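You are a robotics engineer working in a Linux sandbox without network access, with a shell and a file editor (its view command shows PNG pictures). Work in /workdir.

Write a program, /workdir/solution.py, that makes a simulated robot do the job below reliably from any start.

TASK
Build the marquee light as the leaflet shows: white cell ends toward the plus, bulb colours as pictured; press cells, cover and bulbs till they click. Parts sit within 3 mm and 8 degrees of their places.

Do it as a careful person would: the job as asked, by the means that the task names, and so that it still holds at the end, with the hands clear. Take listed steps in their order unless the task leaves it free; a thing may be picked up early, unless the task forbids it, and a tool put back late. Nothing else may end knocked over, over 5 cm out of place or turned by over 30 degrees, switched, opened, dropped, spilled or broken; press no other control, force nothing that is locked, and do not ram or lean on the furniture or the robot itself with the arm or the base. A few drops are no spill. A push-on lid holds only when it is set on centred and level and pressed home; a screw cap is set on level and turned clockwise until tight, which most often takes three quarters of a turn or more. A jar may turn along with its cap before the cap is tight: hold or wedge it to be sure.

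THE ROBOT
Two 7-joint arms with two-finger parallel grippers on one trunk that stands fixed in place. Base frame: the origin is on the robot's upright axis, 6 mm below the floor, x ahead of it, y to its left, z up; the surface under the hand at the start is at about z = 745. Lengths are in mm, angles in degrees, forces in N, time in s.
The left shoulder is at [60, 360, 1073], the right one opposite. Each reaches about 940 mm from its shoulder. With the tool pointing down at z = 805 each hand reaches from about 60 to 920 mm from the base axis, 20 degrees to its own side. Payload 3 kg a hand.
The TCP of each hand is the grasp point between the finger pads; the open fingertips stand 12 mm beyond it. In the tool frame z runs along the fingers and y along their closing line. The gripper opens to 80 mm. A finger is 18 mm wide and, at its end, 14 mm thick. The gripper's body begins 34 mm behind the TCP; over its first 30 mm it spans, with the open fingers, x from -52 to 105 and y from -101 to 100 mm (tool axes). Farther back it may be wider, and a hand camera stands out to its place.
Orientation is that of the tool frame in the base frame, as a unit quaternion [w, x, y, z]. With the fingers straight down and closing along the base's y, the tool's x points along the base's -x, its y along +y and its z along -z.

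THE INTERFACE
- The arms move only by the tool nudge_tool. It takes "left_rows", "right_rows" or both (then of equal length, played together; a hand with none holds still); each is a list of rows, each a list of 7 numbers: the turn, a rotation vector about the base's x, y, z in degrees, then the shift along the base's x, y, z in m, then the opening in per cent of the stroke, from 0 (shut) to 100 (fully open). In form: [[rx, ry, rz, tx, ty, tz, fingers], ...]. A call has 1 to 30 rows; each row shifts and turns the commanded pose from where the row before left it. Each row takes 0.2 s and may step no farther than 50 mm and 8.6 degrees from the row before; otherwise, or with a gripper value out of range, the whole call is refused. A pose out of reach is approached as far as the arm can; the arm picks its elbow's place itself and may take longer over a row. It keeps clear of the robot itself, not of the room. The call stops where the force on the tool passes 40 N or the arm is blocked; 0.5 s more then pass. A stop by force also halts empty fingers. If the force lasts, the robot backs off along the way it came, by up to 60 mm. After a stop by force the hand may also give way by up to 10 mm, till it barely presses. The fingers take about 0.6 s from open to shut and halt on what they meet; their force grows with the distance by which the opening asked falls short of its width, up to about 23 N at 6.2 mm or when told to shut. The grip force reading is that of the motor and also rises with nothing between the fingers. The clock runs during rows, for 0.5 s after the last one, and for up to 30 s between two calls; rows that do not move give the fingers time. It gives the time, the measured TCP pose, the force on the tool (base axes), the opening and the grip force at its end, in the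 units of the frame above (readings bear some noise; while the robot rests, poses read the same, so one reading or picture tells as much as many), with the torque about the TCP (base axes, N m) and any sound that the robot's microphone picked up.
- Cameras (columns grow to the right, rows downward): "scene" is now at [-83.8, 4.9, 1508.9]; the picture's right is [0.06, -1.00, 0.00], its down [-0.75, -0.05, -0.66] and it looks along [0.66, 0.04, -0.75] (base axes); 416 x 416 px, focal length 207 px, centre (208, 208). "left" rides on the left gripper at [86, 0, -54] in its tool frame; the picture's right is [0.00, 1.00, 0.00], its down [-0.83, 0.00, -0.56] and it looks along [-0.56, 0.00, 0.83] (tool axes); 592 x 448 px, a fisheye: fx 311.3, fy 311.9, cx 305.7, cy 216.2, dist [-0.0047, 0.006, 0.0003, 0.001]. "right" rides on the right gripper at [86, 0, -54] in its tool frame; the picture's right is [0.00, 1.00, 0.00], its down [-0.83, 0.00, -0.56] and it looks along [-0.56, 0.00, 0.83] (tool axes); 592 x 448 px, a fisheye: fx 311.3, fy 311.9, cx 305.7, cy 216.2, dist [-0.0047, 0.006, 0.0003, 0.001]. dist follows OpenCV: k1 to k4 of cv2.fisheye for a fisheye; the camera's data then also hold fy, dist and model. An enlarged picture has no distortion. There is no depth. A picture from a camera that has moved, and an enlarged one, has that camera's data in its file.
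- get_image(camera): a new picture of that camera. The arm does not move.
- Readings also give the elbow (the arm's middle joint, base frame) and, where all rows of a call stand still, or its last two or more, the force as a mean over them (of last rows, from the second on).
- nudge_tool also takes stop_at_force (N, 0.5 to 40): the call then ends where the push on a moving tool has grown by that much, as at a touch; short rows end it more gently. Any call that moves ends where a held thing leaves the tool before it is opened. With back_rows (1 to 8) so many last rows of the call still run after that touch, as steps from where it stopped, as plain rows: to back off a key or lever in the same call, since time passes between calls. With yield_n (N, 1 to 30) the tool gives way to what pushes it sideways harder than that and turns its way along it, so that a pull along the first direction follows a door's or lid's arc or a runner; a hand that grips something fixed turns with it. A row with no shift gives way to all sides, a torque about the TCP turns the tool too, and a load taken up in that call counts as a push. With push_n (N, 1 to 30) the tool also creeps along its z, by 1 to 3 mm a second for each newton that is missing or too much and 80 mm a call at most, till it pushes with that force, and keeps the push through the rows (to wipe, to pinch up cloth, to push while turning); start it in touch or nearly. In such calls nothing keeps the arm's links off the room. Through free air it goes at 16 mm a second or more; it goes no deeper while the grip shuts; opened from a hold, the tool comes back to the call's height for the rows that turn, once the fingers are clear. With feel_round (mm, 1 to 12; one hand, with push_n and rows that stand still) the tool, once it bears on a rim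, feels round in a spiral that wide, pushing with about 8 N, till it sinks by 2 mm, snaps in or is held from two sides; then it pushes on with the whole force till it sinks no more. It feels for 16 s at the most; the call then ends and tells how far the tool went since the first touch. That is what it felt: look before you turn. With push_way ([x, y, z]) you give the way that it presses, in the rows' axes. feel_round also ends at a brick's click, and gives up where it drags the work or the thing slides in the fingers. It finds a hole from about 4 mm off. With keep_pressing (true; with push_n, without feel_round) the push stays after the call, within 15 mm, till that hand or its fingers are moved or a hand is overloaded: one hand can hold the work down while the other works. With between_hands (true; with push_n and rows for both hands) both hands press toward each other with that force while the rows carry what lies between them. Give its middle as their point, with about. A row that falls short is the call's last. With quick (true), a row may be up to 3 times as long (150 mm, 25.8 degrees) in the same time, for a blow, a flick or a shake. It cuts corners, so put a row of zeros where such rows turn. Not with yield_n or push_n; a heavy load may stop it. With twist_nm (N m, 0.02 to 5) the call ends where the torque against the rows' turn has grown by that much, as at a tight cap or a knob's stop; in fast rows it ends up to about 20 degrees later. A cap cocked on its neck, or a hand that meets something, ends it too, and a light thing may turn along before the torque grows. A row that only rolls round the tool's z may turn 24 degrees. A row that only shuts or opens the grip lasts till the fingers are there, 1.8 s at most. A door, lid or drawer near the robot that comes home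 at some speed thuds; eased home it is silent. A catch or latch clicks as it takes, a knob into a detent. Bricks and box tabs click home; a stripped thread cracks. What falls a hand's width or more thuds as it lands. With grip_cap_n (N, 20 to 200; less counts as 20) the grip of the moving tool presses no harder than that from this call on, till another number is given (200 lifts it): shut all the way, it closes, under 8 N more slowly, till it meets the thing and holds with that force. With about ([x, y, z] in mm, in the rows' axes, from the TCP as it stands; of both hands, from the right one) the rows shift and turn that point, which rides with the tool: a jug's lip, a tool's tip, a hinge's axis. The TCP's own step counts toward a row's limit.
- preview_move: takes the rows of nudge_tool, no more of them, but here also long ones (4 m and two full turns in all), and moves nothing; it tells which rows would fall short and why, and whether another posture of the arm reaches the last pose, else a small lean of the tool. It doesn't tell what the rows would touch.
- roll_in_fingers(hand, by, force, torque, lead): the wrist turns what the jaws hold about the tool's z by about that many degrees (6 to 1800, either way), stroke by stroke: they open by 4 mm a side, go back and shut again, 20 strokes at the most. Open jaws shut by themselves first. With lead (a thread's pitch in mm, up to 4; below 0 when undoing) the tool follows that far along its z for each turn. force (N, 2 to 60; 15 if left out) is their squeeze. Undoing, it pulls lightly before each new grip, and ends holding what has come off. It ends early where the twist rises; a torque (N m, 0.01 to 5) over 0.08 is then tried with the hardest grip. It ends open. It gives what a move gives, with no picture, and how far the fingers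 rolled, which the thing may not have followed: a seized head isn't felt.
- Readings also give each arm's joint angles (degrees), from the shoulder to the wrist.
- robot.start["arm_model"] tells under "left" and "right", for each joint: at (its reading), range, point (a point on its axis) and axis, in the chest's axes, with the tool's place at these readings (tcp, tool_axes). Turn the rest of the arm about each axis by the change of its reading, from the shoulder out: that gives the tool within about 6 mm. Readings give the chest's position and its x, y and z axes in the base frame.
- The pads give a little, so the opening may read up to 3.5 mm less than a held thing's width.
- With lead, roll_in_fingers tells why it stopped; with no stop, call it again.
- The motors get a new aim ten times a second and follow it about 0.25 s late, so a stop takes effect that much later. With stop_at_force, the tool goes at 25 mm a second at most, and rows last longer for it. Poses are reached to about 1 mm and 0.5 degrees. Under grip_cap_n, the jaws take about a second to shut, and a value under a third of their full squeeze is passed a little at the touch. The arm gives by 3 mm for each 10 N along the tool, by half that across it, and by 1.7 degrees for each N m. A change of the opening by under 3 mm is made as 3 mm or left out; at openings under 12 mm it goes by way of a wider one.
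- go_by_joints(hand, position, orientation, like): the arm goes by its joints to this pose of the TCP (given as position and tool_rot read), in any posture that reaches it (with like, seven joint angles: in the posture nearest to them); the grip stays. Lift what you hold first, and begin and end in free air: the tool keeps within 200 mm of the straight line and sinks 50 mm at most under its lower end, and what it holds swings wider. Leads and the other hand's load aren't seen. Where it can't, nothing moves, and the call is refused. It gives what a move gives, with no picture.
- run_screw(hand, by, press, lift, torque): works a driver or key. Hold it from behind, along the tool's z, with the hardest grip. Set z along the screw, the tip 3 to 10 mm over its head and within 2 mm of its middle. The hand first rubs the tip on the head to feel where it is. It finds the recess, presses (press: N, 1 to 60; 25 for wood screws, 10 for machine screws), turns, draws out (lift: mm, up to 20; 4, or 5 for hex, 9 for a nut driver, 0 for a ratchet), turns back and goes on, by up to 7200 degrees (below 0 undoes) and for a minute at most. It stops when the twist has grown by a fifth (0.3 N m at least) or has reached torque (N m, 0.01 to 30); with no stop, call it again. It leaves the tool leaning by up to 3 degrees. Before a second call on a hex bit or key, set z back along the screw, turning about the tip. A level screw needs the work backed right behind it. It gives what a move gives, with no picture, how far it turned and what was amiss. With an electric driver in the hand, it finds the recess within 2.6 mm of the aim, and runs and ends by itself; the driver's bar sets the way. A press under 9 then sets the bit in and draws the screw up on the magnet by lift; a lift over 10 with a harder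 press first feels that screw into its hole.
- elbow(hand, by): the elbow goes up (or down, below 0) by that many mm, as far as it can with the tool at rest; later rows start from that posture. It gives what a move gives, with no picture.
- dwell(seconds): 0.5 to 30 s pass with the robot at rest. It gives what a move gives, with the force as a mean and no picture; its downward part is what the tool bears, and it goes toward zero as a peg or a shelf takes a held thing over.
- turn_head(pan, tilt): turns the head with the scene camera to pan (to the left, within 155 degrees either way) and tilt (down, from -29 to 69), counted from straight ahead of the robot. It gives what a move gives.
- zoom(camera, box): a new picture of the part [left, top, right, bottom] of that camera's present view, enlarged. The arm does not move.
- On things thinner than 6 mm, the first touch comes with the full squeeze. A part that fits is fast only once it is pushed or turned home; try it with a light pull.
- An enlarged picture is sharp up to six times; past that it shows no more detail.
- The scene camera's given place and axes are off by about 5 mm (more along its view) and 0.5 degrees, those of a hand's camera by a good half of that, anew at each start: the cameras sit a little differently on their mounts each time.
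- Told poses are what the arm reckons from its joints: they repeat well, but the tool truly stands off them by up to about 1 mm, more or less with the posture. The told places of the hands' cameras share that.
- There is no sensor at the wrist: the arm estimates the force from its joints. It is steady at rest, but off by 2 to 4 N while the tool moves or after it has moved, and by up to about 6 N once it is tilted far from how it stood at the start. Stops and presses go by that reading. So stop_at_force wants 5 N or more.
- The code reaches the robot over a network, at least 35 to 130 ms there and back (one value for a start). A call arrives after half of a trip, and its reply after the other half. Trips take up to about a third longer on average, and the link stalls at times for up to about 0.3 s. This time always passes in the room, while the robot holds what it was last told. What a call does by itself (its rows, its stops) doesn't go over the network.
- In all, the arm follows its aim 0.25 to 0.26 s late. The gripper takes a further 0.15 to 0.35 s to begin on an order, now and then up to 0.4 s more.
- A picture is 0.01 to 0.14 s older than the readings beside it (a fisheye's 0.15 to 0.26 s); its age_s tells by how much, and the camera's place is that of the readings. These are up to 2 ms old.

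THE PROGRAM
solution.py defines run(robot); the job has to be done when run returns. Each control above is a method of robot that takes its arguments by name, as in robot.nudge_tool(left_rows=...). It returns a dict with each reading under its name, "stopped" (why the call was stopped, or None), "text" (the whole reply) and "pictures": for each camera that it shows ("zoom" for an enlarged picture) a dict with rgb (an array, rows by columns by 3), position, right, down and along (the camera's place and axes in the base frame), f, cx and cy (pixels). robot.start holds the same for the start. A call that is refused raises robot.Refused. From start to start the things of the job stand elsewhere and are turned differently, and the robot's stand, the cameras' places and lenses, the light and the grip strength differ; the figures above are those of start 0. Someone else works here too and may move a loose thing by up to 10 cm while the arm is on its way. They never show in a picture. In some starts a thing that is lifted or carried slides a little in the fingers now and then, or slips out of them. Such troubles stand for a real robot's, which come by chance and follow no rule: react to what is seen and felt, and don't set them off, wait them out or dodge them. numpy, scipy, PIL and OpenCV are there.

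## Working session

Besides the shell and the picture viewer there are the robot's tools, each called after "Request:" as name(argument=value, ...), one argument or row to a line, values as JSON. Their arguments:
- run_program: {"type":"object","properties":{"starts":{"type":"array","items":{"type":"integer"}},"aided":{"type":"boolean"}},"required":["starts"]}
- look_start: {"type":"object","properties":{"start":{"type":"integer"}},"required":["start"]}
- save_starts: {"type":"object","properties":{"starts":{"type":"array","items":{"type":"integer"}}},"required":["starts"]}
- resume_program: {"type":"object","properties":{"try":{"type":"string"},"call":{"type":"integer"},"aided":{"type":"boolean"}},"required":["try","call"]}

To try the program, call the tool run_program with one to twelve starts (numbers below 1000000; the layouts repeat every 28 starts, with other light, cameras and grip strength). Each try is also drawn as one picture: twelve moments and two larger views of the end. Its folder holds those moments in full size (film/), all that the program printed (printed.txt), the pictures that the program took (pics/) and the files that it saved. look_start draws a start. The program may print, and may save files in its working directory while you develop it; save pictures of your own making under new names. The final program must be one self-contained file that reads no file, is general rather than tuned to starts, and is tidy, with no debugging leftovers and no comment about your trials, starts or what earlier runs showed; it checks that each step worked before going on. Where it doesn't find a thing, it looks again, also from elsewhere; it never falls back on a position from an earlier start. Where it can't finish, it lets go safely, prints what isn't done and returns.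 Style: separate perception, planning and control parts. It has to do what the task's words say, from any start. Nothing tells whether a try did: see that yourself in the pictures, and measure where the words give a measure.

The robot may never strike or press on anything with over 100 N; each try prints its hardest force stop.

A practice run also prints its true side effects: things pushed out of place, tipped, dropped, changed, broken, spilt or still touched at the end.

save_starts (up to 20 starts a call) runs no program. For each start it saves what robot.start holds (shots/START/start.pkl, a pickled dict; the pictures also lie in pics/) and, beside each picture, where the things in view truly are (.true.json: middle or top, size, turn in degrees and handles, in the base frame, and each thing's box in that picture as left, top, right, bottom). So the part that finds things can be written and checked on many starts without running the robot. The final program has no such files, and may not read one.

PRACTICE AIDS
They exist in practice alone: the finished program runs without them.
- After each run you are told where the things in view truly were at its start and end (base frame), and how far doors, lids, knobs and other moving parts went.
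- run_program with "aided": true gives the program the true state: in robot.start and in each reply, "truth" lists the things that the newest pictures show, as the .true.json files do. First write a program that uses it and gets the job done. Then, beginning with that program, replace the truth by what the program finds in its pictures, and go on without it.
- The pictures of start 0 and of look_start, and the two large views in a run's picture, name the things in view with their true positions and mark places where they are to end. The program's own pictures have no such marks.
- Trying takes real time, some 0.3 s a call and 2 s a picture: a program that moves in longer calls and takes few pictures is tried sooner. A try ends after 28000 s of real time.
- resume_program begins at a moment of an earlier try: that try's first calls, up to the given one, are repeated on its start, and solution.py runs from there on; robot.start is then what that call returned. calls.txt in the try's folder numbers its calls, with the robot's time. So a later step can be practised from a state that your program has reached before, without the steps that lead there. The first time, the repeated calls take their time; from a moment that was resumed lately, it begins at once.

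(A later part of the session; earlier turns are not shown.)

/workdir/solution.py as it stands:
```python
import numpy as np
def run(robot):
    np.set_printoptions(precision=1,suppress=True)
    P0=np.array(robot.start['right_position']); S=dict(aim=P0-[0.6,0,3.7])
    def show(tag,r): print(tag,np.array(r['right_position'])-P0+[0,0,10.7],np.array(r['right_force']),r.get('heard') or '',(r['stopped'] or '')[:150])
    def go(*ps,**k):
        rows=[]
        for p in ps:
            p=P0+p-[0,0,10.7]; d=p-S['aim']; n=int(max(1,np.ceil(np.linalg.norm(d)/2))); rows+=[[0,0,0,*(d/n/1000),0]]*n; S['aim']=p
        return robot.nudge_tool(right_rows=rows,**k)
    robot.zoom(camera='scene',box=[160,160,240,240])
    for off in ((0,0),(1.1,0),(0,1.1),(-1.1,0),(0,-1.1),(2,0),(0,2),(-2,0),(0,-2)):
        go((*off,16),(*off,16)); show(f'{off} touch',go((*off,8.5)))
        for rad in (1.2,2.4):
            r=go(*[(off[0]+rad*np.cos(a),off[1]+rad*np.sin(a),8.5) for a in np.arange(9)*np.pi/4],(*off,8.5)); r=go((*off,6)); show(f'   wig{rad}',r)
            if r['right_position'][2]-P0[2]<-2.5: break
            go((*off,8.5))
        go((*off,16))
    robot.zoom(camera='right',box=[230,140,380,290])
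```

```bash
cd /workdir && cat src/e_planning.py
```

```text
# ======================================================================================
# Planning: keeping clear
# ======================================================================================

LEAST_CLEARANCE, GOOD_CLEARANCE = 2.5, 9.
HEIGHT_WORTH = 1.8          # heights are known better than places, so a gap above counts for more
TALL_MARGIN = 8.
CARRY_HEIGHT, HOVER_HEIGHT = 105., 78.


def clearance(world, points, ignore=None):
    """Each point's distance from the table and what stands on it, as far as that matters."""
    flat = points.reshape(-1, 3)
    gaps = np.minimum(HEIGHT_WORTH * (flat[:, 2] - world.table), world.room_at(flat) - TALL_MARGIN)
    low = np.flatnonzero(flat[:, 2] < world.table + 70)
    for thing in world.things:
        near = low[np.abs(flat[low, :2] - thing.pose[:2]).max(1) < thing.kind.size + GOOD_CLEARANCE]
        if thing is ignore or not len(near):
            continue
        blocks = np.float32(thing.kind.blocks[:1 if thing.standing else None])
        x, y, half_x, half_y, top, corner, bevel = blocks.T
        near = near[flat[near, 2] < thing.pose[2] + top.max() + GOOD_CLEARANCE]
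        u, v, w = np.float32(to_local(level(thing.pose), flat[near])).T[..., None]
        aside = corner_distance(abs(u - x) - half_x, abs(v - y) - half_y, corner)
        above = np.maximum(w - top, HEIGHT_WORTH * (w - top))
        gaps[near] = np.minimum(gaps[near], corner_distance(aside, above, bevel).min(1))
    return gaps.reshape(points.shape[:-1])


def corner_distance(a, b, radius):
    """Signed distance from a rounded corner, given the distances from its two faces."""
    a, b = a + radius, b + radius
    return np.hypot(np.maximum(a, 0), np.maximum(b, 0)) + np.minimum(np.maximum(a, b), 0) - radius


def crowding(world, points, ignore=None):
    """For each set of points, a cost that grows as they near things, and is infinite at a touch."""
    gaps = clearance(world, points, ignore)
    cost = np.sqrt((ramp(gaps, GOOD_CLEARANCE, LEAST_CLEARANCE) ** 4).sum(-1))
    return np.where(gaps.min(-1) < LEAST_CLEARANCE, np.inf, 2 * cost)


def hand_at(poses, openings):
    """Points on the hand; those of the fingers are set higher, as they are meant to come near the table."""
    points, spread = hand_points()
    points = (points + np.multiply.outer(openings, spread)) @ np.swapaxes(tool_axes(poses), -1, -2)
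    return points + poses[..., None, :3] + np.outer(np.where(spread[:, 1], 3, -2), UP[:3])


def upright_near(world, arm, poses, room=130.):
    """Poses near the given ones at which the hand points down and is free to turn about."""
    poses = level(arm.within(poses, 340, 720))
    poses[..., 2] = np.maximum(poses[..., 2], world.table + CARRY_HEIGHT)
    for _ in range(12):
        lack = np.maximum(room - world.room_at(poses), 0)
        poses = arm.within(poses, 340, np.maximum(arm.distance(poses) - np.minimum(2 * lack, 30), 340))
    return poses


def hover_over(world, poses):
    poses = np.array(poses)
    poses[..., 2] = np.maximum(poses[..., 2] + 45, world.table + HOVER_HEIGHT)
    return poses


def route(world, arm, start, end, room):
    """Upright poses from near `start` to near `end` on which the hand swings with the arm."""
    ends = upright_near(world, arm, np.array([start, end]), room)
    polar = np.column_stack([arm.azimuth(ends), arm.distance(ends), ends[:, 2]])
    way = [pose_of(*arm.shoulder + radius * direction(azimuth), z, start[YAW] + azimuth - polar[0, 0])
           for azimuth, radius, z in np.linspace(*polar, 2 + int(length(ends[1, :2] - ends[0, :2]) / 85))]
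    return list(upright_near(world, arm, np.array(way), room))


def strain(world, arm, poses, ignore=None):
    """For each pose, a cost that grows toward the arm's limits, and is infinite beyond them."""
    poses = arm.unwound(poses)
    start, hover = upright_near(world, arm, poses), hover_over(world, poses)
    margin, joints = arm.follow([start, hover, poses])
    cost = 3 * ramp(margin, 15, 2) ** 2 + 4 * ramp(joints[:, 3], 70, 30) ** 2
    cost += crowding(world, arm.wrist_points(joints), ignore)
    cost += crowding(world, hand_at((start + hover) / 2, FULL_OPENING / 2), ignore)
    return np.where(margin < 2, np.inf, cost)


def rate(world, arm, poses, openings, thing):
    """How awkward it is for an arm to take or leave `thing` at each of these tool poses."""
    flat, openings = poses.reshape(-1, 6), np.broadcast_to(openings, poses.shape[:-1]).ravel()
    cost = np.where(arm.distance(flat) < 905, 0., np.inf)
    for term in (lambda some: crowding(world, hand_at(flat[some], openings[some]), thing),
                 lambda some: strain(world, arm, flat[some], thing)):
        open_ones = np.flatnonzero(np.isfinite(cost))
        for first in range(0, len(open_ones), 600):
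            cost[open_ones[first:first + 600]] += term(open_ones[first:first + 600])
    return cost.reshape(poses.shape[:-1])


def can_reach(world, arm, pose, opening, thing):
    return clearance(world, hand_at(pose, opening), thing).min() > .5 and strain(world, arm, pose[None], thing)[0] < np.inf


def vantage(arm, target, height, turn=0., far=600.):
    """A tool pose whose camera looks at the target from as straight above as the arm allows."""
    eye = arm.within([*target[:2], target[2] + height], 280, far)
    yaw = arm.azimuth(target) + turn
    pose = pose_of(*eye, yaw, 20 - np.degrees(np.arctan2((target[:2] - eye[:2]) @ direction(yaw), height)))
    pose[:3] -= tool_axes(pose) @ CAMERA_PLACE
    return pose


def close_vantage(world, arm, target, turn=0.):
    """A vantage for a close look that keeps the hand away from tall things."""
    poses = np.array([vantage(arm, target, 260, turn, far) for far in range(580 if turn else 630, 300, -20)])
    roomy = world.room_at(hand_at(poses, FULL_OPENING)).min(1) > 25
    return poses[roomy.argmax() if roomy.any() else -1]


# ======================================================================================
# Planning: grasps
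# ======================================================================================

PICK_GAP, RELEASE_GAP, TIGHT_GAP = 15., 8., 6.
TIP_GAP = 2.2
PITCHES = (0, -12, -24, 22, 36, 50)


@dataclass(eq=False)
class Grasp:
    tool: np.ndarray        # pose of the hand
    part: np.ndarray        # pose of the thing that it goes with
    width: float
    cost: float
    firm: bool              # good enough to fit the thing with
    style: tuple            # equal for grasps that hold the thing alike

    def tool_for(self, part):
        return carried(self.tool, self.part, part)


def grasp_at(part, anchor, turn, pitch, width, under, cost=0., firm=True, low_side=2.5):
    """Pinches `anchor` of a level part so that the fingertips reach `under` mm below it.

    A leaning hand holds it toward the lower side of its pads.
    """
    tool = pose_of(*to_world(level(part), np.array([anchor]))[0], part[YAW] + turn, pitch)
    cos, sin = direction(abs(pitch))
    across = low_side * ramp(abs(pitch), 0, 24)
    along = FINGERTIP + ((FINGER_HALF_WIDTH - across) * sin - under) / cos
    tool[:3] -= tool_axes(tool) @ [-np.sign(pitch) * across, 0, max(along, 5)]
    return Grasp(tool, part, width, cost, firm, (*anchor, turn, pitch, low_side, firm))


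def lying_bulb_grasps(part):
    """A bulb can be stood up only if the fingers close square to its stem, leaning well over."""
    middle, width, under = (0, 0, 0), 2 * GLOBE_RADIUS, GLOBE_RADIUS - TIP_GAP
    for turn, pitch, cost in ((180, 50, 0), (180, 45, .5), (180, 40, 1.5), (0, -24, 2.5), (0, -29, 3)):
        yield grasp_at(part, middle, turn, pitch, width, under, cost)
    for turn, pitch in product(range(0, 360, 15), PITCHES):
        askew = abs(wrap(2 * turn)) / 2
        if askew <= 45:
            anchor, span, cost = middle, width, abs(pitch) / 40 + (askew / 35) ** 2
        else:
            anchor, span, cost = (6 * ramp(askew, 45, 80), 0, 0), 35, abs(pitch) / 40 + 10 - askew / 18
        yield grasp_at(part, anchor, turn, pitch, span, under, cost, False)
        if pitch == PITCHES[-1]:
            yield grasp_at(part, anchor, turn, pitch, span, under, cost + 6, False, low_side=-.5)


def standing_bulb_grasps(part):
    for yaw, (turn, pitch) in product(range(0, 360, 15), [(180, 0), (180, -12), (180, -24), (0, 25), (0, 50)]):
        yield grasp_at(pose_of(*part[:3], yaw, 90), (0, 0, 0), turn, pitch, 2 * GLOBE_RADIUS,
                       GLOBE_RADIUS - TIP_GAP, abs(pitch) / 25)


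def pinches(kind):
    """Where a flat or long part can be pinched: (anchor, closing direction, width, cost, firm)."""
    if kind is CELL:
        return ([((x, 0, 0), 90, 14, abs(x) / 6, x == 0) for x in (0, -10, 10, -18, 18)]
                + [((0, y, 0), 0, 50, 3 + abs(y) / 2, False) for y in (0, -4, 4, -7, 7)])
    if kind is BOARD:
        pairs = [SOCKETS[first:first + 2] for first in (0, 1, 2, 8, 9, 10)]
        return [((*(a + b) / 2, BOARD_TOP + 8), heading(a - b), length(a - b) + 16, length(a + b) / 60, True) for a, b in pairs]
    if kind is COVER:
        return [((x, 0, 10), 90, 29.4, abs(x) / 8, x == 0) for x in (0, -15, 15, -30, 30)]
    if kind is ONE:
        return [((0, y, 7), 0, 36, abs(y - 4) / 8, abs(y - 4) < 25) for y in (4, -8, 16, -20, 28, -35, -50)]
    return [((*43 * direction(angle), 7), angle, 38, abs(angle - 45) / 25, angle > -20) for angle in range(45, -121, -15)]


def grasps_of(thing):
    if thing.kind in BULBS:
        return list((standing_bulb_grasps if thing.standing else lying_bulb_grasps)(thing.pose))
    return [grasp_at(thing.pose, anchor, closing + side, pitch, width, 7 - TIP_GAP, cost + abs(pitch) / 12, firm, 5.5)
            for (anchor, closing, width, cost, firm), side, pitch in product(pinches(thing.kind), (-90, 90), PITCHES)]


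# ======================================================================================
# Planning: transfers
# ======================================================================================

REGRASP_COST, DEAD_END_COST = 6., 40.
BOARD_SHIFT, BOARD_TURN = 40., 18.


@dataclass(eq=False)
class Transfer:
    """One arm takes a thing and leaves it at `goal`: in a seat, or on the table for a better grasp."""
    cost: float
    arm: Kinematics = None
    grasp: Grasp = None
    opening: float = FULL_OPENING
    goal: np.ndarray = None
    seat: np.ndarray = None


def cheapest(transfers, count=1):
    return sorted((t for t in transfers if np.isfinite(t.cost)), key=lambda t: t.cost)[:count]


def best_of(transfers):
    return next(iter(cheapest(transfers)), None)


def rate_grasps(world, arm, thing, grasps, parts, gap):
    """Costs of each grasp (rows) with the thing at each of these poses (columns)."""
    tools = np.array([grasp.tool_for(parts) for grasp in grasps]).reshape(len(grasps), len(parts), 6)
    return rate(world, arm, tools, np.array([grasp.width + gap for grasp in grasps])[:, None], thing)


def with_best_goal(world, thing, way, goals, costs):
    costs = costs + rate_grasps(world, way.arm, thing, [way.grasp], goals, PICK_GAP)[0]
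    return replace(way, cost=way.cost + costs.min(), goal=goals[costs.argmin()])


def ways_to_take(world, arm, thing):
    """The best feasible grasp of each style, as transfers that lack a goal."""
    ways = [Transfer(grasp.cost + cost, arm, grasp, grasp.width + gap)
            for grasp in grasps_of(thing) for gap, cost in ((PICK_GAP, 0), (TIGHT_GAP, 3))]
    tools = np.array([way.grasp.tool for way in ways])
    costs = rate(world, arm, tools, [way.opening for way in ways], thing)
    for failed in thing.failed:
        costs += 3 * ramp(length(difference(tools, failed)), 40, 10)
    ways = cheapest([replace(way, cost=way.cost + cost) for way, cost in zip(ways, costs)], None)
    return cheapest({way.grasp.style: way for way in reversed(ways)}.values(), None)


def ways_to_seat(world, thing, ways, seats):
    """Completes ways of one arm with the best seat for each; a symmetric part may turn in its seat."""
    ways = [way for way in ways if way.grasp.firm]
    if not ways or not seats:
        return []
    turns = range(0, 360, max(thing.kind.symmetry, 6))
    seats = np.array([seat + pose_of(0, 0, 0, turn) for seat in seats for turn in turns])
    goals = world.on_board(seats)
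    costs = rate_grasps(world, ways[0].arm, thing, [way.grasp for way in ways], goals, RELEASE_GAP)
    return [replace(way, cost=way.cost + row.min(), goal=goals[row.argmin()], seat=seats[row.argmin()])
            for way, row in zip(ways, costs)]


def ways_from_table(world, arm, thing, seats):
    """The ways in which an arm could seat the thing if it lay just right on the open table."""
    lying = Thing(thing.kind, pose_of(0, 0, world.table + thing.kind.rest, 0, LYING_PITCH * (thing.kind in BULBS)))
    return ways_to_seat(world, thing, [Transfer(grasp.cost, arm, grasp) for grasp in grasps_of(lying)], seats)


def free_places(world, arms, thing):
    """Poses on the open table at which the thing can be laid down, with a cost for each."""
    kind = thing.kind
    low, high = world.area.min(0)[0], world.area.max(0)[0]
    spots = np.array([spot for spot in product(*map(np.arange, low, high, (15, 15)))
                      if cv2.pointPolygonTest(world.area, np.float32(spot).tolist(), True) > 30])
    pitch = LYING_PITCH if kind in BULBS else 0
    places = np.array([[pose_of(*spot, world.table + kind.rest, yaw, pitch) for yaw in range(0, 360, 20)] for spot in spots])
    footprint = np.vstack([resample(rectangle(*b[2:4], b[5], b[:2]), 12)[0] for b in kind.blocks[-12:]])
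    gaps = world.free_space(thing).at(to_world(level(places), at_height(footprint, 0))).min(-1)
    costs = 5 * ramp(gaps, 35, 10) ** 2 + length(spots - world.board.pose[:2])[:, None] / 300
    costs[gaps < 10] = np.inf
    chosen = []
    for spot in np.argsort(costs.min(1) + ramp(np.max([arm.distance(spots) for arm in arms], 0), 700, 900)):
        if np.isfinite(costs[spot].min()) and len(chosen) < 24 and all(length(spots[chosen] - spots[spot]) > 50):
            chosen.append(spot)
    usable = np.isfinite(costs[chosen])
    return places[chosen][usable], costs[chosen][usable]


def ways_by_table(world, arms, thing, takes, seats):
    """Transfers that lay the thing down where one of the arms can take it well and seat it."""
    places, place_costs = free_places(world, arms, thing)
    if not len(places):
        return []
    onward = DEAD_END_COST + np.min([arm.distance(places) for arm in arms], 0) / 50
    for arm in arms:
        for way in cheapest(ways_from_table(world, arm, thing, seats), 2):
            onward = np.minimum(onward, way.cost + rate_grasps(world, arm, thing, [way.grasp], places, PICK_GAP)[0])
    best = np.argsort(onward + place_costs)[:150]
    goals, rest = places[best], (onward + place_costs)[best] + REGRASP_COST
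    if thing.kind not in BULBS:
        slant = thing.pose - level(thing.pose)
        goals = goals + slant + thing.kind.size * np.sin(np.radians(length(slant))) * UP
    return [with_best_goal(world, thing, way, goals, rest) for ways in takes for way in ways[:4]]


def plan_transfer(world, arms, thing, seats):
    """The next move that brings a thing toward one of these seats, or None if there is none."""
    takes = [ways_to_take(world, arm, thing) for arm in arms]
    transfers = [way for ways in takes for way in ways_to_seat(world, thing, ways, seats)]
    if all(transfer.cost > 2 * REGRASP_COST for transfer in transfers):
        transfers += ways_by_table(world, arms, thing, takes, seats)
    return best_of(transfers)


def plan_set_down(world, arms, thing, transfer):
    """Where to leave a held thing: on the open table, or else where it came from."""
    best = best_of(ways_by_table(world, arms, thing, [[transfer]], []))
    return best.goal if best else thing.pose


def seat_cost(world, arms, kind, seat):
    return min(way.cost for arm in arms for way in ways_from_table(world, arm, Thing(kind, seat), [seat]))


def plan_board_shift(world, arms):
    """A transfer that slides the board a little nearer where some seats are out of reach; else None."""
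    board, start = world.board, world.board.pose
    hard = [(kind, seat) for kind, seats in STEPS for seat in seats if seat_cost(world, arms, kind, seat) > 10]
    if not hard:
        return None
    goals = np.array([start + pose_of(*BOARD_SHIFT * direction(heading(-start) + aside), 0, turn)
                      for aside in range(-60, 61, 20) for turn in np.linspace(-BOARD_TURN, BOARD_TURN, 5)])
    gaps = world.free_space(board).at(to_world(goals, at_height(resample(BOARD.outline, 10)[0], 0)))
    costs = ramp(gaps, 8, 0).sum(1) + abs(goals - start)[:, YAW] / 10
    for index, goal in enumerate(goals):
        world.move_board(goal)
        costs[index] += sum(min(seat_cost(world, arms, *entry), DEAD_END_COST) for entry in hard)
    world.move_board(start)
    ways = cheapest((way for arm in arms for way in ways_to_take(world, arm, board)), 4)
    return best_of(with_best_goal(world, board, way, goals, costs) for way in ways)


def plan_press(world, arms, thing, point):
    """An arm and a tool pose whose shut fingertips rest on a point of the thing, or None."""
    tools = np.array([pose_of(*point, yaw, pitch) for yaw in range(0, 360, 10) for pitch in PITCHES])
    tools[:, :3] -= FINGERTIP * tool_axes(tools)[..., 2]
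    costs = np.array([rate(world, arm, tools, 0., thing) + abs(tools[:, PITCH]) / 10 for arm in arms])
    index, best = np.unravel_index(costs.argmin(), costs.shape)
    return (arms[index], tools[best]) if np.isfinite(costs.min()) else None
```

```bash
cd /workdir && cat src/f_control.py src/g_job.py
```

```text
# ======================================================================================
# Control
# ======================================================================================

FREE_PACE, CARRY_PACE, NEAR_PACE, FINE_PACE = 45., 30., 8., 2.      # mm a row
GIVE = np.array([.15, .15, .3])                                     # mm per N, along the tool's axes
PAD_BOX = [136, 108, 476, 448]


class Setback(Exception):
    """Something didn't go as planned; the job has to look again."""


class Arm(Kinematics):
    """Moves one arm and takes the pictures of its hand's camera."""

    def __init__(self, robot, side):
        super().__init__(robot.start, side)
        self.robot, self.reply = robot, robot.start
        self.lens = robot.start['pictures'][side]
        self.mount, self.gains = np.zeros(6), np.ones(3)
        self.opening = FULL_OPENING
        self.aim = self.pose
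        self.clicked = False

    def read(self, name):
        return np.array(self.reply[f'{self.side}_{name}'], float)

    @property
    def pose(self):
        tool = Rotation.from_quat(np.roll(self.read('tool_rot'), -1)).as_matrix()
        return self.unwound([*self.read('position'), *angles(tool @ FINGERS_DOWN)])

    @property
    def holding(self):
        return self.opening == 0 and self.read('grip_width') > 5

    @property
    def lag(self):
        """How far above its aim something holds the hand."""
        return self.pose[2] - self.aim[2]

    def picture(self, box):
        picture = self.robot.zoom(camera=self.side, box=[int(edge) for edge in box])['pictures']['zoom']
        return View(picture, self.pose[:3], tool_axes(self.pose), self.read('grip_width'), self.mount, self.gains)

    def picture_of(self, target, radius, widest=224):
        ray = unit(((target[:3] - self.pose[:3]) @ tool_axes(self.pose) - CAMERA_PLACE - self.mount[:3]) @ CAMERA_AXES)
        size = np.array(self.lens['rgb'].shape[1::-1])
        half = min(self.lens['f'] * np.arctan(radius / length(target[:3] - self.eye)), widest)
        middle = [self.lens['cx'], self.lens['cy']] + self.lens['f'] * np.arccos(ray[2]) * unit(ray[:2])
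        middle = np.clip(middle, half, size - half)
        return self.picture([*(middle - half), *(middle + half)])

    @property
    def eye(self):
        return self.pose[:3] + tool_axes(self.pose) @ CAMERA_PLACE

    def _note(self, reply):
        self.reply = reply
        self.clicked |= any(sound in str(reply.get('heard')) for sound in ('snap', 'click'))
        if reply['stopped']:
            self.aim = self.pose
            raise Setback(reply['stopped'])

    def move(self, *poses, pace=None, **options):
        """Goes through the poses in straight lines."""
        pace = pace or (CARRY_PACE if self.holding else FREE_PACE)
        way = [self.aim]
        for pose in poses:
            change = self.unwound(pose) - way[-1]
            count = int(np.ceil(max(length(change[:3]) / pace, length(change[3:]) / 8, 1)))
            way += list(way[-1] + np.outer(np.arange(1, count + 1) / count, change))
        way = np.array(way)
        turns = Rotation.from_matrix(axes(way[1:]) @ np.swapaxes(axes(way[:-1]), 1, 2)).as_rotvec(degrees=True)
        rows = at_height(np.hstack([turns, np.diff(way[:, :3], axis=0) / 1000]), 100 * self.opening / FULL_OPENING)
        for first in range(0, len(rows), 30):
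            self._note(self.robot.nudge_tool(**{f'{self.side}_rows': rows[first:first + 30].tolist()}, **options))
        self.aim = way[-1]

    def go(self, *poses, pace=None):
        """Moves through free air and comes to rest."""
        self.move(*poses, poses[-1], pace=pace)
        if length((self.pose - self.aim)[:3]) > 5:
            self.aim = self.pose
            raise Setback('the arm fell short')

    def settle(self, pose):
        """Goes to a pose and works off the error that the joints' friction leaves."""
        self.go(pose, pace=NEAR_PACE)
        for _ in range(3):
            error = difference(self.pose, self.aim)
            if length(error[:2]) < .4 and abs(error[2]) < .7 and np.abs(error[3:]).max() < .3:
                break
            self.aim = self.aim + .7 * error
            self.move(pose)

    def set_fingers(self, opening):
        self.opening = min(opening, FULL_OPENING)
        self.move(self.aim, self.aim)

    def turn_to(self, pose):
        """Turns the upright hand by its last joint, which also puts the elbow back on top."""
        pose = self.unwound(pose)
        like = self.upright(pose[None])[0]
        orientation = np.roll(Rotation.from_matrix(tool_axes(pose)).as_quat(), 1)
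        try:
            self._note(self.robot.go_by_joints(hand=self.side, position=pose[:3].tolist(),
                                               orientation=orientation.tolist(), like=like.tolist()))
            self.aim = self.pose
        except self.robot.Refused:
            self.go(pose)

    def travel(self, world, pose, room=130.):
        """Goes to a pose by way of upright ones that keep clear of everything on the table."""
        pose = self.unwound(pose)
        way = route(world, self, self.aim, pose, room)
        if self.aim[2] < world.table + HOVER_HEIGHT - 5:
            way = [hover_over(world, self.aim), *way]
        self.go(*way)
        turned = pose_of(*way[-1][:3], pose[YAW])
        if abs(turned[YAW] - self.aim[YAW]) > 15 or np.abs(self.read('joint angles')[[2, 4]]).max() > 6:
            self.turn_to(turned)
        self.go(pose)

    def lower_to(self, pose):
        """Goes straight down, the last part slowly; a touch just short of the pose is the table."""
        self.go(pose + (self.aim[2] - pose[2]) * UP, pose + 30 * UP, pace=2 * NEAR_PACE)
        try:
            self.move(*(pose + height * UP for height in (5, 3.5, 2.4, 1.6, .8, 0)), pace=4, stop_at_force=10)
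        except Setback:
            if self.pose[2] > pose[2] + 3:
                raise
            self.move(pose + (self.pose[2] - pose[2] + .8) * UP)

    def press(self, pose, limit):
        """Presses down toward a pose, a little harder each time, till it clicks or the force is at its limit."""
        tool = tool_axes(pose)
        give = pose_of(*tool @ (GIVE * tool[2]))
        for depth in np.arange(2, 18, 1.5):
            if self.clicked or self.read('force')[2] > limit or self.pose[2] < pose[2] - 6:
                break
            self.move(pose + (self.pose[2] - pose[2]) * UP - depth * give / give[2], pace=FINE_PACE)
        self.move(pose + (self.pose[2] - pose[2]) * UP)


# ======================================================================================
# The job
# ======================================================================================

TRIES_PER_PART, MOST_SURVEYS = 9, 5
CLOSE_UP = 150      # half the width, in pixels, of what is enlarged from near by
PROBES = [(0, 0), (0, 0), (1.1, 0), (-1.1, 0), (0, 1.1), (0, -1.1)]


class Unfinished(Exception):
    """The job can't be taken any further."""


class Job:
    def __init__(self, robot):
        self.robot = robot
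        self.arms = [Arm(robot, side) for side in ('left', 'right')]
        self.facing = robot.start['head pan, tilt'][0]
        self.world = None
        self.busy = None            # the arm that is over the table; the other one waits aside
        self.transfer = None        # what it is carrying
        self.handled = None
        self.surveys = 0

    def waiting_pose(self, arm):
        azimuth = self.facing - 40 * arm.sense
        return pose_of(*arm.shoulder + 420 * direction(azimuth), USUAL_TABLE + 255, azimuth)

    def use(self, arm):
        if self.busy not in (None, arm):
            self.busy.travel(self.world, self.waiting_pose(self.busy))
        self.busy = arm
        return arm

    def arm_for(self, target):
        return self.use(min(self.arms, key=lambda arm: max(arm.distance(target), 680) - 40 * (arm is self.busy)))

    # Looking

    def get_bearings(self):
        """Finds the board, calibrates both hands' cameras on it and takes stock of the table."""
        for _ in range(3):
            with suppress(Setback):
                for arm in self.arms:
                    arm.go(self.waiting_pose(arm))
                self.world = World(pose_of(*self.spot_board()[:2], USUAL_TABLE))
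                for arm in sorted(self.arms, key=lambda arm: -arm.distance(self.world.board.pose)):
                    self.calibrate(self.use(arm))
                self.survey()
                self.inspect_board()
                return
        raise Unfinished('the board could not be measured')

    def spot_board(self):
        for turn in (0, 35, -35):
            if turn:
                self.robot.turn_head(pan=self.facing + turn, tilt=50)
            place = board_in_scene(self.robot.get_image(camera='scene')['pictures']['scene'])
            if place is not None:
                return place
        raise Unfinished('the board is nowhere to be seen')

    def calibrate(self, arm):
        target, views = self.world.board.pose + BOARD_TOP * UP, []
        for height, turn, far in ((330, -60 * arm.sense, 540), (330, 70 * arm.sense, 540), (340, 0, 600)):
            arm.go(vantage(arm, target, height, turn, far))
            views.append(arm.picture_of(target, 185))
        board = find_board(views[-1:], target)
        if board is None:
            raise Setback('the board is no longer where it was')
        arm.mount, board = calibrate([arm.picture(PAD_BOX), *views], board)
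        arm.gains = colour_gains(views, board)
        self.world = World(board)

    def survey(self):
        """Looks over the whole table from high up, each time from somewhat other places."""
        if self.surveys == MOST_SURVEYS:
            raise Unfinished('a part is nowhere to be seen')
        frame = pose_of(*self.world.board.pose[:3], self.facing)
        spots = np.array([(ahead, side * aside, 0.) for side in (1, -1)
                          for ahead, aside in ((-130, 150), (130, 150), (130, 450), (-130, 450))])
        spots[:, :2] += 50 * direction(90 * self.surveys) * (self.surveys > 0)
        self.surveys += 1
        views = []
        for arm in sorted(self.arms, key=lambda arm: arm is not self.busy):
            for target in to_world(frame, spots):
                if arm is min(self.arms, key=lambda other: other.distance(target)):
                    pose = vantage(self.use(arm), target, 470)
                    if arm.aim[2] < self.world.table + 200:
                        arm.travel(self.world, level(arm.within(pose, 340, 500)) - 120 * UP)
                    arm.go(pose)
                    views.append(arm.picture_of(target, 230))
        board = find_board(views, self.world.board.pose + BOARD_TOP * UP)
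        if board is not None and length(difference(board, self.world.board.pose)) > 6:
            self.world.move_board(board)
        self.world.map_room(self.world.take_in(views, frame[:2] - (420, 750), frame[:2] + (450, 750), self.world.things))

    def look_at(self, target, radius=125., turn=0., sought=()):
        """Takes a close look and brings what is known of that part of the table up to date."""
        arm = self.arm_for(target)
        arm.opening = 0 if arm.holding else FULL_OPENING
        arm.travel(self.world, close_vantage(self.world, arm, target[:3], turn))
        view = arm.picture_of(target, radius)
        self.world.take_in([view], target[:2] - radius - 40, target[:2] + radius + 40, sought)
        return view

    def inspect_board(self):
        """Finds the board again, and checks that what was fitted sits in its place."""
        for radius, turn in ((175, 0), (280, 30)):
            view = self.look_at(self.world.board.pose, radius, turn)
            if not self.world.follow_board(view):
                board = find_board([view], self.world.board.pose + BOARD_TOP * UP)
                if board is None:
                    continue
                self.world.move_board(board)
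                if not self.world.follow_board(view):
                    continue
            self.world.check_seats(view)
            return
        self.survey()

    # Handling

    def grip(self, thing, transfer):
        """Checks the thing's pose from just above it, then shuts the fingers on it."""
        arm, grasp = self.use(transfer.arm), transfer.grasp
        arm.opening = transfer.opening
        thing.failed.append(grasp.tool)
        arm.travel(self.world, hover_over(self.world, grasp.tool))
        view = arm.picture_of(thing.pose, thing.kind.size + 15, CLOSE_UP)
        pose, support = self.world.refine(thing.kind, grasp.part, [view])
        shift = difference(pose, grasp.part)
        if support < LEAST_SUPPORT or length(shift[:2]) > 6 or abs(shift[YAW]) > 15:
            raise Setback(f'the {thing.kind.name} is not where it was')
        transfer.grasp = grasp = replace(grasp, tool=grasp.tool_for(grasp.part + level(shift)), part=pose)
        thing.pose = pose
        arm.lower_to(grasp.tool)
        arm.set_fingers(0)
        if not arm.holding or grasp.firm and abs(arm.read('grip_width') + 1 - grasp.width) > 2.5:
            arm.set_fingers(transfer.opening)
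            raise Setback(f'the fingers missed the {thing.kind.name}')
        self.transfer = transfer

    def take(self, thing, transfer):
        self.grip(thing, transfer)
        transfer.arm.go(hover_over(self.world, transfer.grasp.tool), pace=2 * NEAR_PACE)

    def carry_over(self, thing, goal):
        """Carries the held thing to near a goal, where the hand stays upright."""
        arm, grasp = self.transfer.arm, self.transfer.grasp
        reach = length(to_world(grasp.part, at_height(thing.kind.outline, 0)) - grasp.tool[:3]).max()
        room, tool = max(130, reach + 25), grasp.tool_for(goal)
        arm.travel(self.world, upright_near(self.world, arm, tool, room), room)
        if not arm.holding:
            raise Setback(f'the {thing.kind.name} slipped out')
        return hover_over(self.world, tool)

    def measure_held(self, thing):
        """Measures how the thing sits in the fingers."""
        arm, grasp = self.transfer.arm, self.transfer.grasp
        guess = carried(grasp.part, grasp.tool, arm.pose)
        pose, support = measure_in_hand(thing.kind, guess, arm.picture_of(guess, thing.kind.size + 10, CLOSE_UP))
        if support > LEAST_SUPPORT:
            self.transfer.grasp = replace(grasp, tool=arm.pose, part=pose)
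        return support > LEAST_SUPPORT

    def let_go(self, thing, gap):
        arm, grasp = self.transfer.arm, self.transfer.grasp
        thing.pose, self.transfer = carried(grasp.part, grasp.tool, arm.pose), None
        arm.set_fingers(arm.read('grip_width') + 1 + gap)
        arm.go(hover_over(self.world, arm.aim), pace=2 * NEAR_PACE)

    def lay_down(self, thing, goal):
        self.transfer.arm.go(self.carry_over(thing, goal))
        with suppress(Setback):
            self.transfer.arm.lower_to(self.transfer.grasp.tool_for(goal) + UP)
        self.let_go(thing, PICK_GAP)

    def shift_board(self):
        """Slides the board a little nearer if some of its seats are out of reach."""
        board, transfer = self.world.board, plan_board_shift(self.world, self.arms)
        if transfer:
            self.grip(board, transfer)
            with suppress(Setback):
                transfer.arm.go(transfer.grasp.tool_for(transfer.goal), pace=FINE_PACE)
            self.let_go(board, PICK_GAP)
            self.inspect_board()

    def line_up(self, thing):
        """Hovers over the seat; gives the tool pose at which the held part sits in it, from pictures of both."""
        arm, grasp, seat = self.transfer.arm, self.transfer.grasp, self.transfer.seat
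        hover = self.carry_over(thing, self.world.on_board(seat))
        view = arm.picture_of(self.world.on_board(seat), 200, CLOSE_UP + 30)
        view.hide_thing(thing.kind, carried(grasp.part, grasp.tool, arm.pose))
        if not self.world.follow_board(view):
            self.inspect_board()
            raise Setback('the board is no longer where it was')
        arm.go(hover)
        if not self.measure_held(thing):
            raise Setback(f'the {thing.kind.name} has shifted in the fingers')
        tool = self.transfer.grasp.tool_for(self.world.on_board(seat))
        if not can_reach(self.world, arm, tool + UP, arm.read('grip_width') + 5, thing):
            raise Setback(f'the {thing.kind.name} sits too far askew in the fingers')
        return tool

    def insert(self, thing):
        """Lowers the held part into its seat; where it bears on the rim, it is lined up anew."""
        arm, depth = self.transfer.arm, thing.kind.depth
        for probe in PROBES:
            tool = self.line_up(thing)
            tool[:3] = to_world(level(tool), at_height([probe], 0))[0]
            arm.settle(tool + (depth + 3) * UP)
            arm.clicked = False
            for height in np.maximum([depth - 2, depth - 5, 1], thing.kind.catch - .5):
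                arm.move(tool + height * UP, pace=FINE_PACE)
                if arm.lag > 1.5:
                    break
            if arm.pose[2] < tool[2] + thing.kind.catch + 2.7:
                break
            arm.go(hover_over(self.world, tool), pace=NEAR_PACE)
        else:
            raise Setback(f'the {thing.kind.name} does not go in')
        arm.press(tool, 25 if thing.kind.catch else 5)
        seat = self.transfer.seat
        self.let_go(thing, RELEASE_GAP)
        thing.seat = seat

    def press_home(self, thing):
        """Presses on a part that is in its seat but hasn't clicked, with the shut fingertips."""
        top = thing.pose[:3] + thing.kind.blocks[0, 4] * UP[:3]
        plan = plan_press(self.world, self.arms, thing, top)
        if plan is None:
            return False
        arm, tool = plan
        self.use(arm).opening = 0
        arm.travel(self.world, hover_over(self.world, tool))
        arm.clicked = False
        arm.settle(tool + 12 * UP)
        with suppress(Setback):
            arm.move(tool + UP, pace=1, stop_at_force=10)
        arm.press(arm.aim, 31)
        arm.go(hover_over(self.world, tool), pace=2 * NEAR_PACE)
        return arm.clicked

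    def fit(self, thing):
        arm = self.transfer.arm
        self.insert(thing)
        thing.home = arm.clicked or not thing.kind.catch
        self.inspect_board()
        for _ in range(2):
            if thing.seat is not None and not thing.home:
                thing.home = self.press_home(thing)
                self.inspect_board()

    def recover(self, thing):
        """After a setback: puts down what the hand still holds, and sees where things are now."""
        arm, transfer = self.busy, self.transfer
        if transfer and arm.holding:
            self.lay_down(thing, plan_set_down(self.world, self.arms, thing, transfer))
        elif transfer:
            self.transfer = None
            self.world.things.remove(thing)
            self.look_at(pose_of(*arm.pose[:2], self.world.table), 220)
            if self.world.missing(thing.kind):
                self.survey()
        self.inspect_board()

    # The leaflet's steps

    def next_move(self, thing, seats):
        """A transfer of this thing, or else of a neighbour that is in the fingers' way."""
        others = [other for kind in PARTS for other in self.world.loose(kind) if other is not thing]
        gaps = {other: length((other.pose - thing.pose)[:2]) - other.kind.size - thing.kind.size for other in others}
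        for mover in [thing, *sorted((other for other in others if gaps[other] < 30), key=gaps.get)]:
            transfer = plan_transfer(self.world, self.arms, mover, seats if mover is thing else [])
            if transfer:
                return mover, transfer
        thing.failed.append(thing.pose)
        raise Setback(f'there is no way to take the {thing.kind.name}')

    def advance(self, kind, seats):
        """Brings one part of a kind a step nearer to its seat."""
        if not self.world.loose(kind):
            self.survey()
            return
        thing = min(self.world.loose(kind), key=lambda t: (len(t.failed), length((t.pose - self.world.board.pose)[:2])))
        self.look_at(thing.pose, max(125, kind.size + 50), (0, 35, -35)[len(thing.failed) % 3], [thing])
        if thing not in self.world.things:
            return
        self.handled, transfer = self.next_move(thing, seats)
        self.take(self.handled, transfer)
        if transfer.seat is None:
            self.lay_down(self.handled, transfer.goal)
            self.handled.failed.clear()
        else:
            self.fit(self.handled)

    def fill(self, kind, seats):
        """Does one step of the leaflet."""
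        upset = False
        for _ in range(TRIES_PER_PART * (len(seats) + 1)):
            try:
                if upset:
                    self.recover(self.handled)
                    upset = False
                if not self.world.open_seats(seats):
                    return
                self.advance(kind, self.world.open_seats(seats))
            except Setback as setback:
                print(f'Trying again: {setback}')
                upset = True
        raise Unfinished(f'the {kind.name} could not be fitted')

    def withdraw(self):
        """Lets go of what is still held, as low as the hand can go, and takes the hands clear."""
        with suppress(Setback):
            if self.transfer and self.busy.holding:
                self.lay_down(self.handled, plan_set_down(self.world, self.arms, self.handled, self.transfer))
        with suppress(Setback):
            self.use(None)

    def report(self):
        for kind, seats in STEPS:
            fitted = self.world.seated(kind) if self.world else []
            if len(fitted) < len(seats):
                print(f'Not done: {len(seats) - len(fitted)} x {kind.name} not fitted')
            if not all(thing.home for thing in fitted):
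                print(f'Not sure: a {kind.name} is in its place, but no click was heard')


def run(robot):
    job = Job(robot)
    try:
        job.get_bearings()
        job.shift_board()
        for kind, seats in STEPS:
            job.fill(kind, seats)
        print('All parts are in their places.')
    except (Unfinished, Setback, robot.Refused) as reason:
        print(f'Stopping: {reason}')
    job.withdraw()
    job.report()
```

```bash
cd /workdir && cat dev/rl.py dev/ed.py dev/build.sh; cat dev/dbg.py; ls runs | tail -15; ls dev
```

```text
from lib import *
KINDS={k.name:k for k in PARTS+[BOARD,RACK,CRADLE]}
class Run:
    def __init__(s,name):
        s.dir=sorted(glob.glob(f'/workdir/runs/*start{name}') if '_' not in str(name) else glob.glob(f'/workdir/runs/{name}'))[-1]; s.D=pickle.load(open(s.dir+'/data.pkl','rb')); s.G={}; s.arms=[Kinematics(s.D['start'],h) for h in('left','right')]
    def view(s,n):
        d=s.D['views'][n]; v=View({**d['pic'],'rgb':cv2.imdecode(d['pic']['rgb'],1)},d['tcp'],d['tool'],d['width'],d['mount'],d.get('gains',s.G.get(tuple(d['mount']),np.ones(3)))); v.n=n; return v
    def by(s,name): return [i for i,d in enumerate(s.D['views']) if d['by'][-1]==name]
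    def world(s,snap=None):
        snap=snap or s.D['first']; T=[Thing(KINDS[n],p.copy(),seat,home,list(fl)) for n,p,seat,home,fl in snap['things']]; W=World(T[0].pose); W.things=T; W.board=T[0]; W.table=snap['table']; D=s.D.get('room')
        if D: W.room=DistanceMap(D['room'],D['origin']); W.area=D['area']; W.leaflet=DistanceMap(D['leaflet'],D['origin']); W.lean=D['lean']
        return W
    def at(s,n): return s.world(s.D['views'][n]['world'])
    def plan(s,n): W=s.world(s.D['plans'][n][0]); return W,W.things[s.D['plans'][n][1]]
    def show(s,n,after=True,size=480,over=True):
        W=s.at(min(n+after,len(s.D['views'])-1)); return cv2.resize(draw(s.view(n),[(t.kind,t.pose) for t in W.things]*over),(size,size),interpolation=cv2.INTER_AREA)
def out(ims,cols=4,labels=None): cv2.imwrite('/workdir/v/a.png',mont(ims,cols,labels))
import re,glob
def sub(mod,old,new,count=1):
    f=glob.glob(f'/workdir/src/{mod}_*.py')[0]; s=open(f).read()
    assert s.count(old)>=1 and (count==0 or s.count(old)==count),(mod,s.count(old),old[:70]); open(f,'w').write(s.replace(old,new))
def put(mod,text):
    """replace the def/class whose header starts `text`"""
    f=glob.glob(f'/workdir/src/{mod}_*.py')[0]; s=open(f).read(); text=text.strip('\n')
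    ind,head=re.match(r'( *)((?:def|class) \w+)',text).groups()
    ms=list(re.finditer(r'^'+ind+head+r'\b.*\n(?:(?:'+ind+r' .*)?\n)*',s,re.M)); assert len(ms)==1,(head,len(ms)); m=ms[0]
    tail=len(m.group())-len(m.group().rstrip('\n')); open(f,'w').write(s[:m.start()]+text+'\n'*tail+s[m.end():])
#!/bin/bash
cd /workdir; cat src/[a-z]_*.py > solution.py; [ "$1" = final ] || cat dev/dbg.py >> solution.py; python3 -c "import solution" && wc -l solution.py


# ---------------- development wrapper
import sys, pickle, time, traceback
_run = run
def run(robot):
    out = sys.stdout; sys.stdout = open('log.txt', 'w', buffering=1); np.set_printoptions(precision=1, suppress=True, linewidth=200, floatmode='fixed')
    G = globals(); D = dict(views=[], plans=[], start={k: v for k, v in robot.start.items() if k != 'pictures'}); now = [0]; truth = {}; J = []
    def f(x): return '[' + ' '.join('%.1f' % v for v in np.ravel(x)) + ']'
    def hook(owner, name, after=None, before=None):
        old = G[name] if owner is None else getattr(owner, name)
        def new(*a, **k):
            if before: before(*a, **k)
            r = old(*a, **k)
            if after: after(r, *a, **k)
            return r
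        G.__setitem__(name, new) if owner is None else setattr(owner, name, new)
    def view(r, self, picture, tcp, tool, width, mount, gains):
        self.n = len(D['views']); D['views'].append(dict(pic={**picture, 'rgb': cv2.imencode('.jpg', picture['rgb'], [1, 98, cv2.IMWRITE_JPEG_SAMPLING_FACTOR, 0x111111])[1]}, tcp=tcp, tool=tool, width=width, mount=mount, gains=gains, by=[s.name for s in traceback.extract_stack() if s.name not in ('new', 'view', 'picture', 'picture_of')][-2:], world=snap(J[0].world) if J[0].world else None))
    def snap(w): return dict(table=w.table, things=[(t.kind.name, t.pose.copy(), t.seat, t.home, list(t.failed)) for t in w.things])
    def note(self, reply):
        now[0] = reply['t']
        if reply.get('heard') or reply['stopped']: print('    !', reply['t'], reply.get('heard'), str(reply['stopped']).split(':')[-1][:45], f(reply[self.side + '_position']), f(reply[self.side + '_force']), reply[self.side + '_grip_width'])
    def moved(r, self, *p, pace=None, **k):
        by = traceback.extract_stack()[-3].name
        if by in ('insert', 'press', 'feel_in'): print('      ', by, 'err', f(difference(self.pose, self.aim)[:3]), 'z %.1f' % (self.pose[2] - D.get('z', 0)), 'F', f(self.read('force')), self.read('grip_width'))
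    def lined(r, *a): D['z'] = r[2]; print('    tool', f(r))
    def planned(p, w, arms, th, seats):
        D['plans'].append((snap(w), w.things.index(th)))
        print('PLAN', len(D['plans']) - 1, now[0], th.kind.name, f(th.pose), p and f"{p.arm.side} c={p.cost:.1f} r={p.arm.distance(p.grasp.tool):.0f} {f(p.grasp.style)} -> {f(p.grasp.tool_for(p.goal))} {'table' if p.seat is None else f(p.seat[:2])}")
    def roomed(r, w, top):
        D['room'] = dict(room=w.room.distances > 0, leaflet=w.leaflet.distances > 0, lean=w.lean, origin=w.room.origin, area=w.area); D.setdefault('first', snap(w)); cv2.imwrite('top.jpg', top.rgb.transpose(1, 0, 2)[::-1, ::-1, ::-1])
        print('SURVEY', now[0], {k.name: len(w.loose(k)) + len(w.seated(k)) for k in PARTS + HOLDERS if len(w.loose(k)) + len(w.seated(k)) != k.count})
    def refined(r, w, kind, pose, views):
        if traceback.extract_stack()[-3].name == 'grip': print('    hover v%d' % views[0].n, f(difference(r[0], pose)), '%.2f' % r[1])
    def checked(r, w, view):
        for t in w.things:
            if hasattr(t, 'check'): print('    check v%d' % view.n, t.kind.name, '%.2f' % t.check[0], f(t.check[1]), t.seat is not None); del t.check
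    def b0(w, *views): w.old = w.board.pose
    hook(Job, '__init__', lambda r, s, *a: J.append(s)); hook(View, '__init__', view); hook(Arm, '_note', None, note); hook(Arm, 'move', moved); hook(Job, 'line_up', lined); hook(None, 'plan_transfer', planned)
    hook(World, 'map_room', roomed); hook(World, 'refine', refined); hook(World, 'check_seats', checked)
    hook(World, 'follow_board', lambda r, w, *views: print('    board v%d' % views[0].n, f(difference(w.board.pose, w.old)[:4]), '%.2f' % w.board.support, 'z%.1f' % w.board.pose[2]), b0)
    hook(None, 'measure_in_hand', lambda r, kind, guess, view: print('    held v%d' % view.n, f((r[0] - guess)[:3] @ view.tool), f(difference(r[0], guess)[3:]), '%.2f' % r[1], 'w', view.width))
    hook(None, 'calibrate', lambda r, *a: print('CAL', np.round(r[0], 2).tolist(), f(r[1])))
    hook(None, 'plan_board_shift', lambda p, w, arms: p and print('SHIFT', p.arm.side, f(w.board.pose), f(p.goal), p.cost))
    hook(Job, 'press_home', lambda r, *a: print('    PRESS_HOME', r))
    def limit(*a):
        if len(D['plans']) > 50: raise Unfinished('dev limit')
        if J[0].handled and len(J[0].handled.failed) > 3: raise Unfinished('dev failures')
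        D['n'] = D.get('n', 0) + 1
        if D['n'] > 7: raise Unfinished('dev setbacks')
    hook(Job, 'recover', None, limit)
    t0 = time.time(); c0 = time.process_time()
    try: _run(robot)
    except Exception: traceback.print_exc(file=sys.stdout)
    print('END sim %.0f real %.0f cpu %.0f' % (now[0], time.time() - t0, time.process_time() - c0)); pickle.dump(D, open('data.pkl', 'wb')); sys.stdout = out
015_start50
016_start50
017_start29
017_start31
017_start33
018_start29
018_start30
018_start32
018_start35
018_start40
018_start41
018_start43
018_start54
019_start30
020_start30
b.sh
ba.pkl
ba.py
base0.py
base1.py
bench.pk
bench.py
build.sh
bv.py
col.py
cols.pk
data27.pkl
data27b.pkl
data27c.pkl
data27d.pkl
dbg.py
e1.py
e10.py
e11.py
e2.py
e3.py
e4.py
e5.py
e6.py
e7.py
e8.py
e9.py
ed.py
f1.py
f2.py
f3.py
f4.py
f5.py
f6.py
f7.py
ins.py
kin.py
kin27.pkl
last.sh
lg.sh
lib.py
meas.py
meas2.py
mkbench.py
mont.py
p1.py
p2.py
p3.py
p4.py
p5.py
pl.sh
rl.py
sb.sh
sh.py
sp.py
t1.py
t10.py
t11.py
t12.py
t13.py
t14.py
t15.py
t16.py
t17.py
t18.py
t19.py
t2.py
t20.py
t21.py
t22.py
t3.py
t4.py
t5.py
t6.py
t7.py
t8.py
t9.py
truth.py
why.py
```

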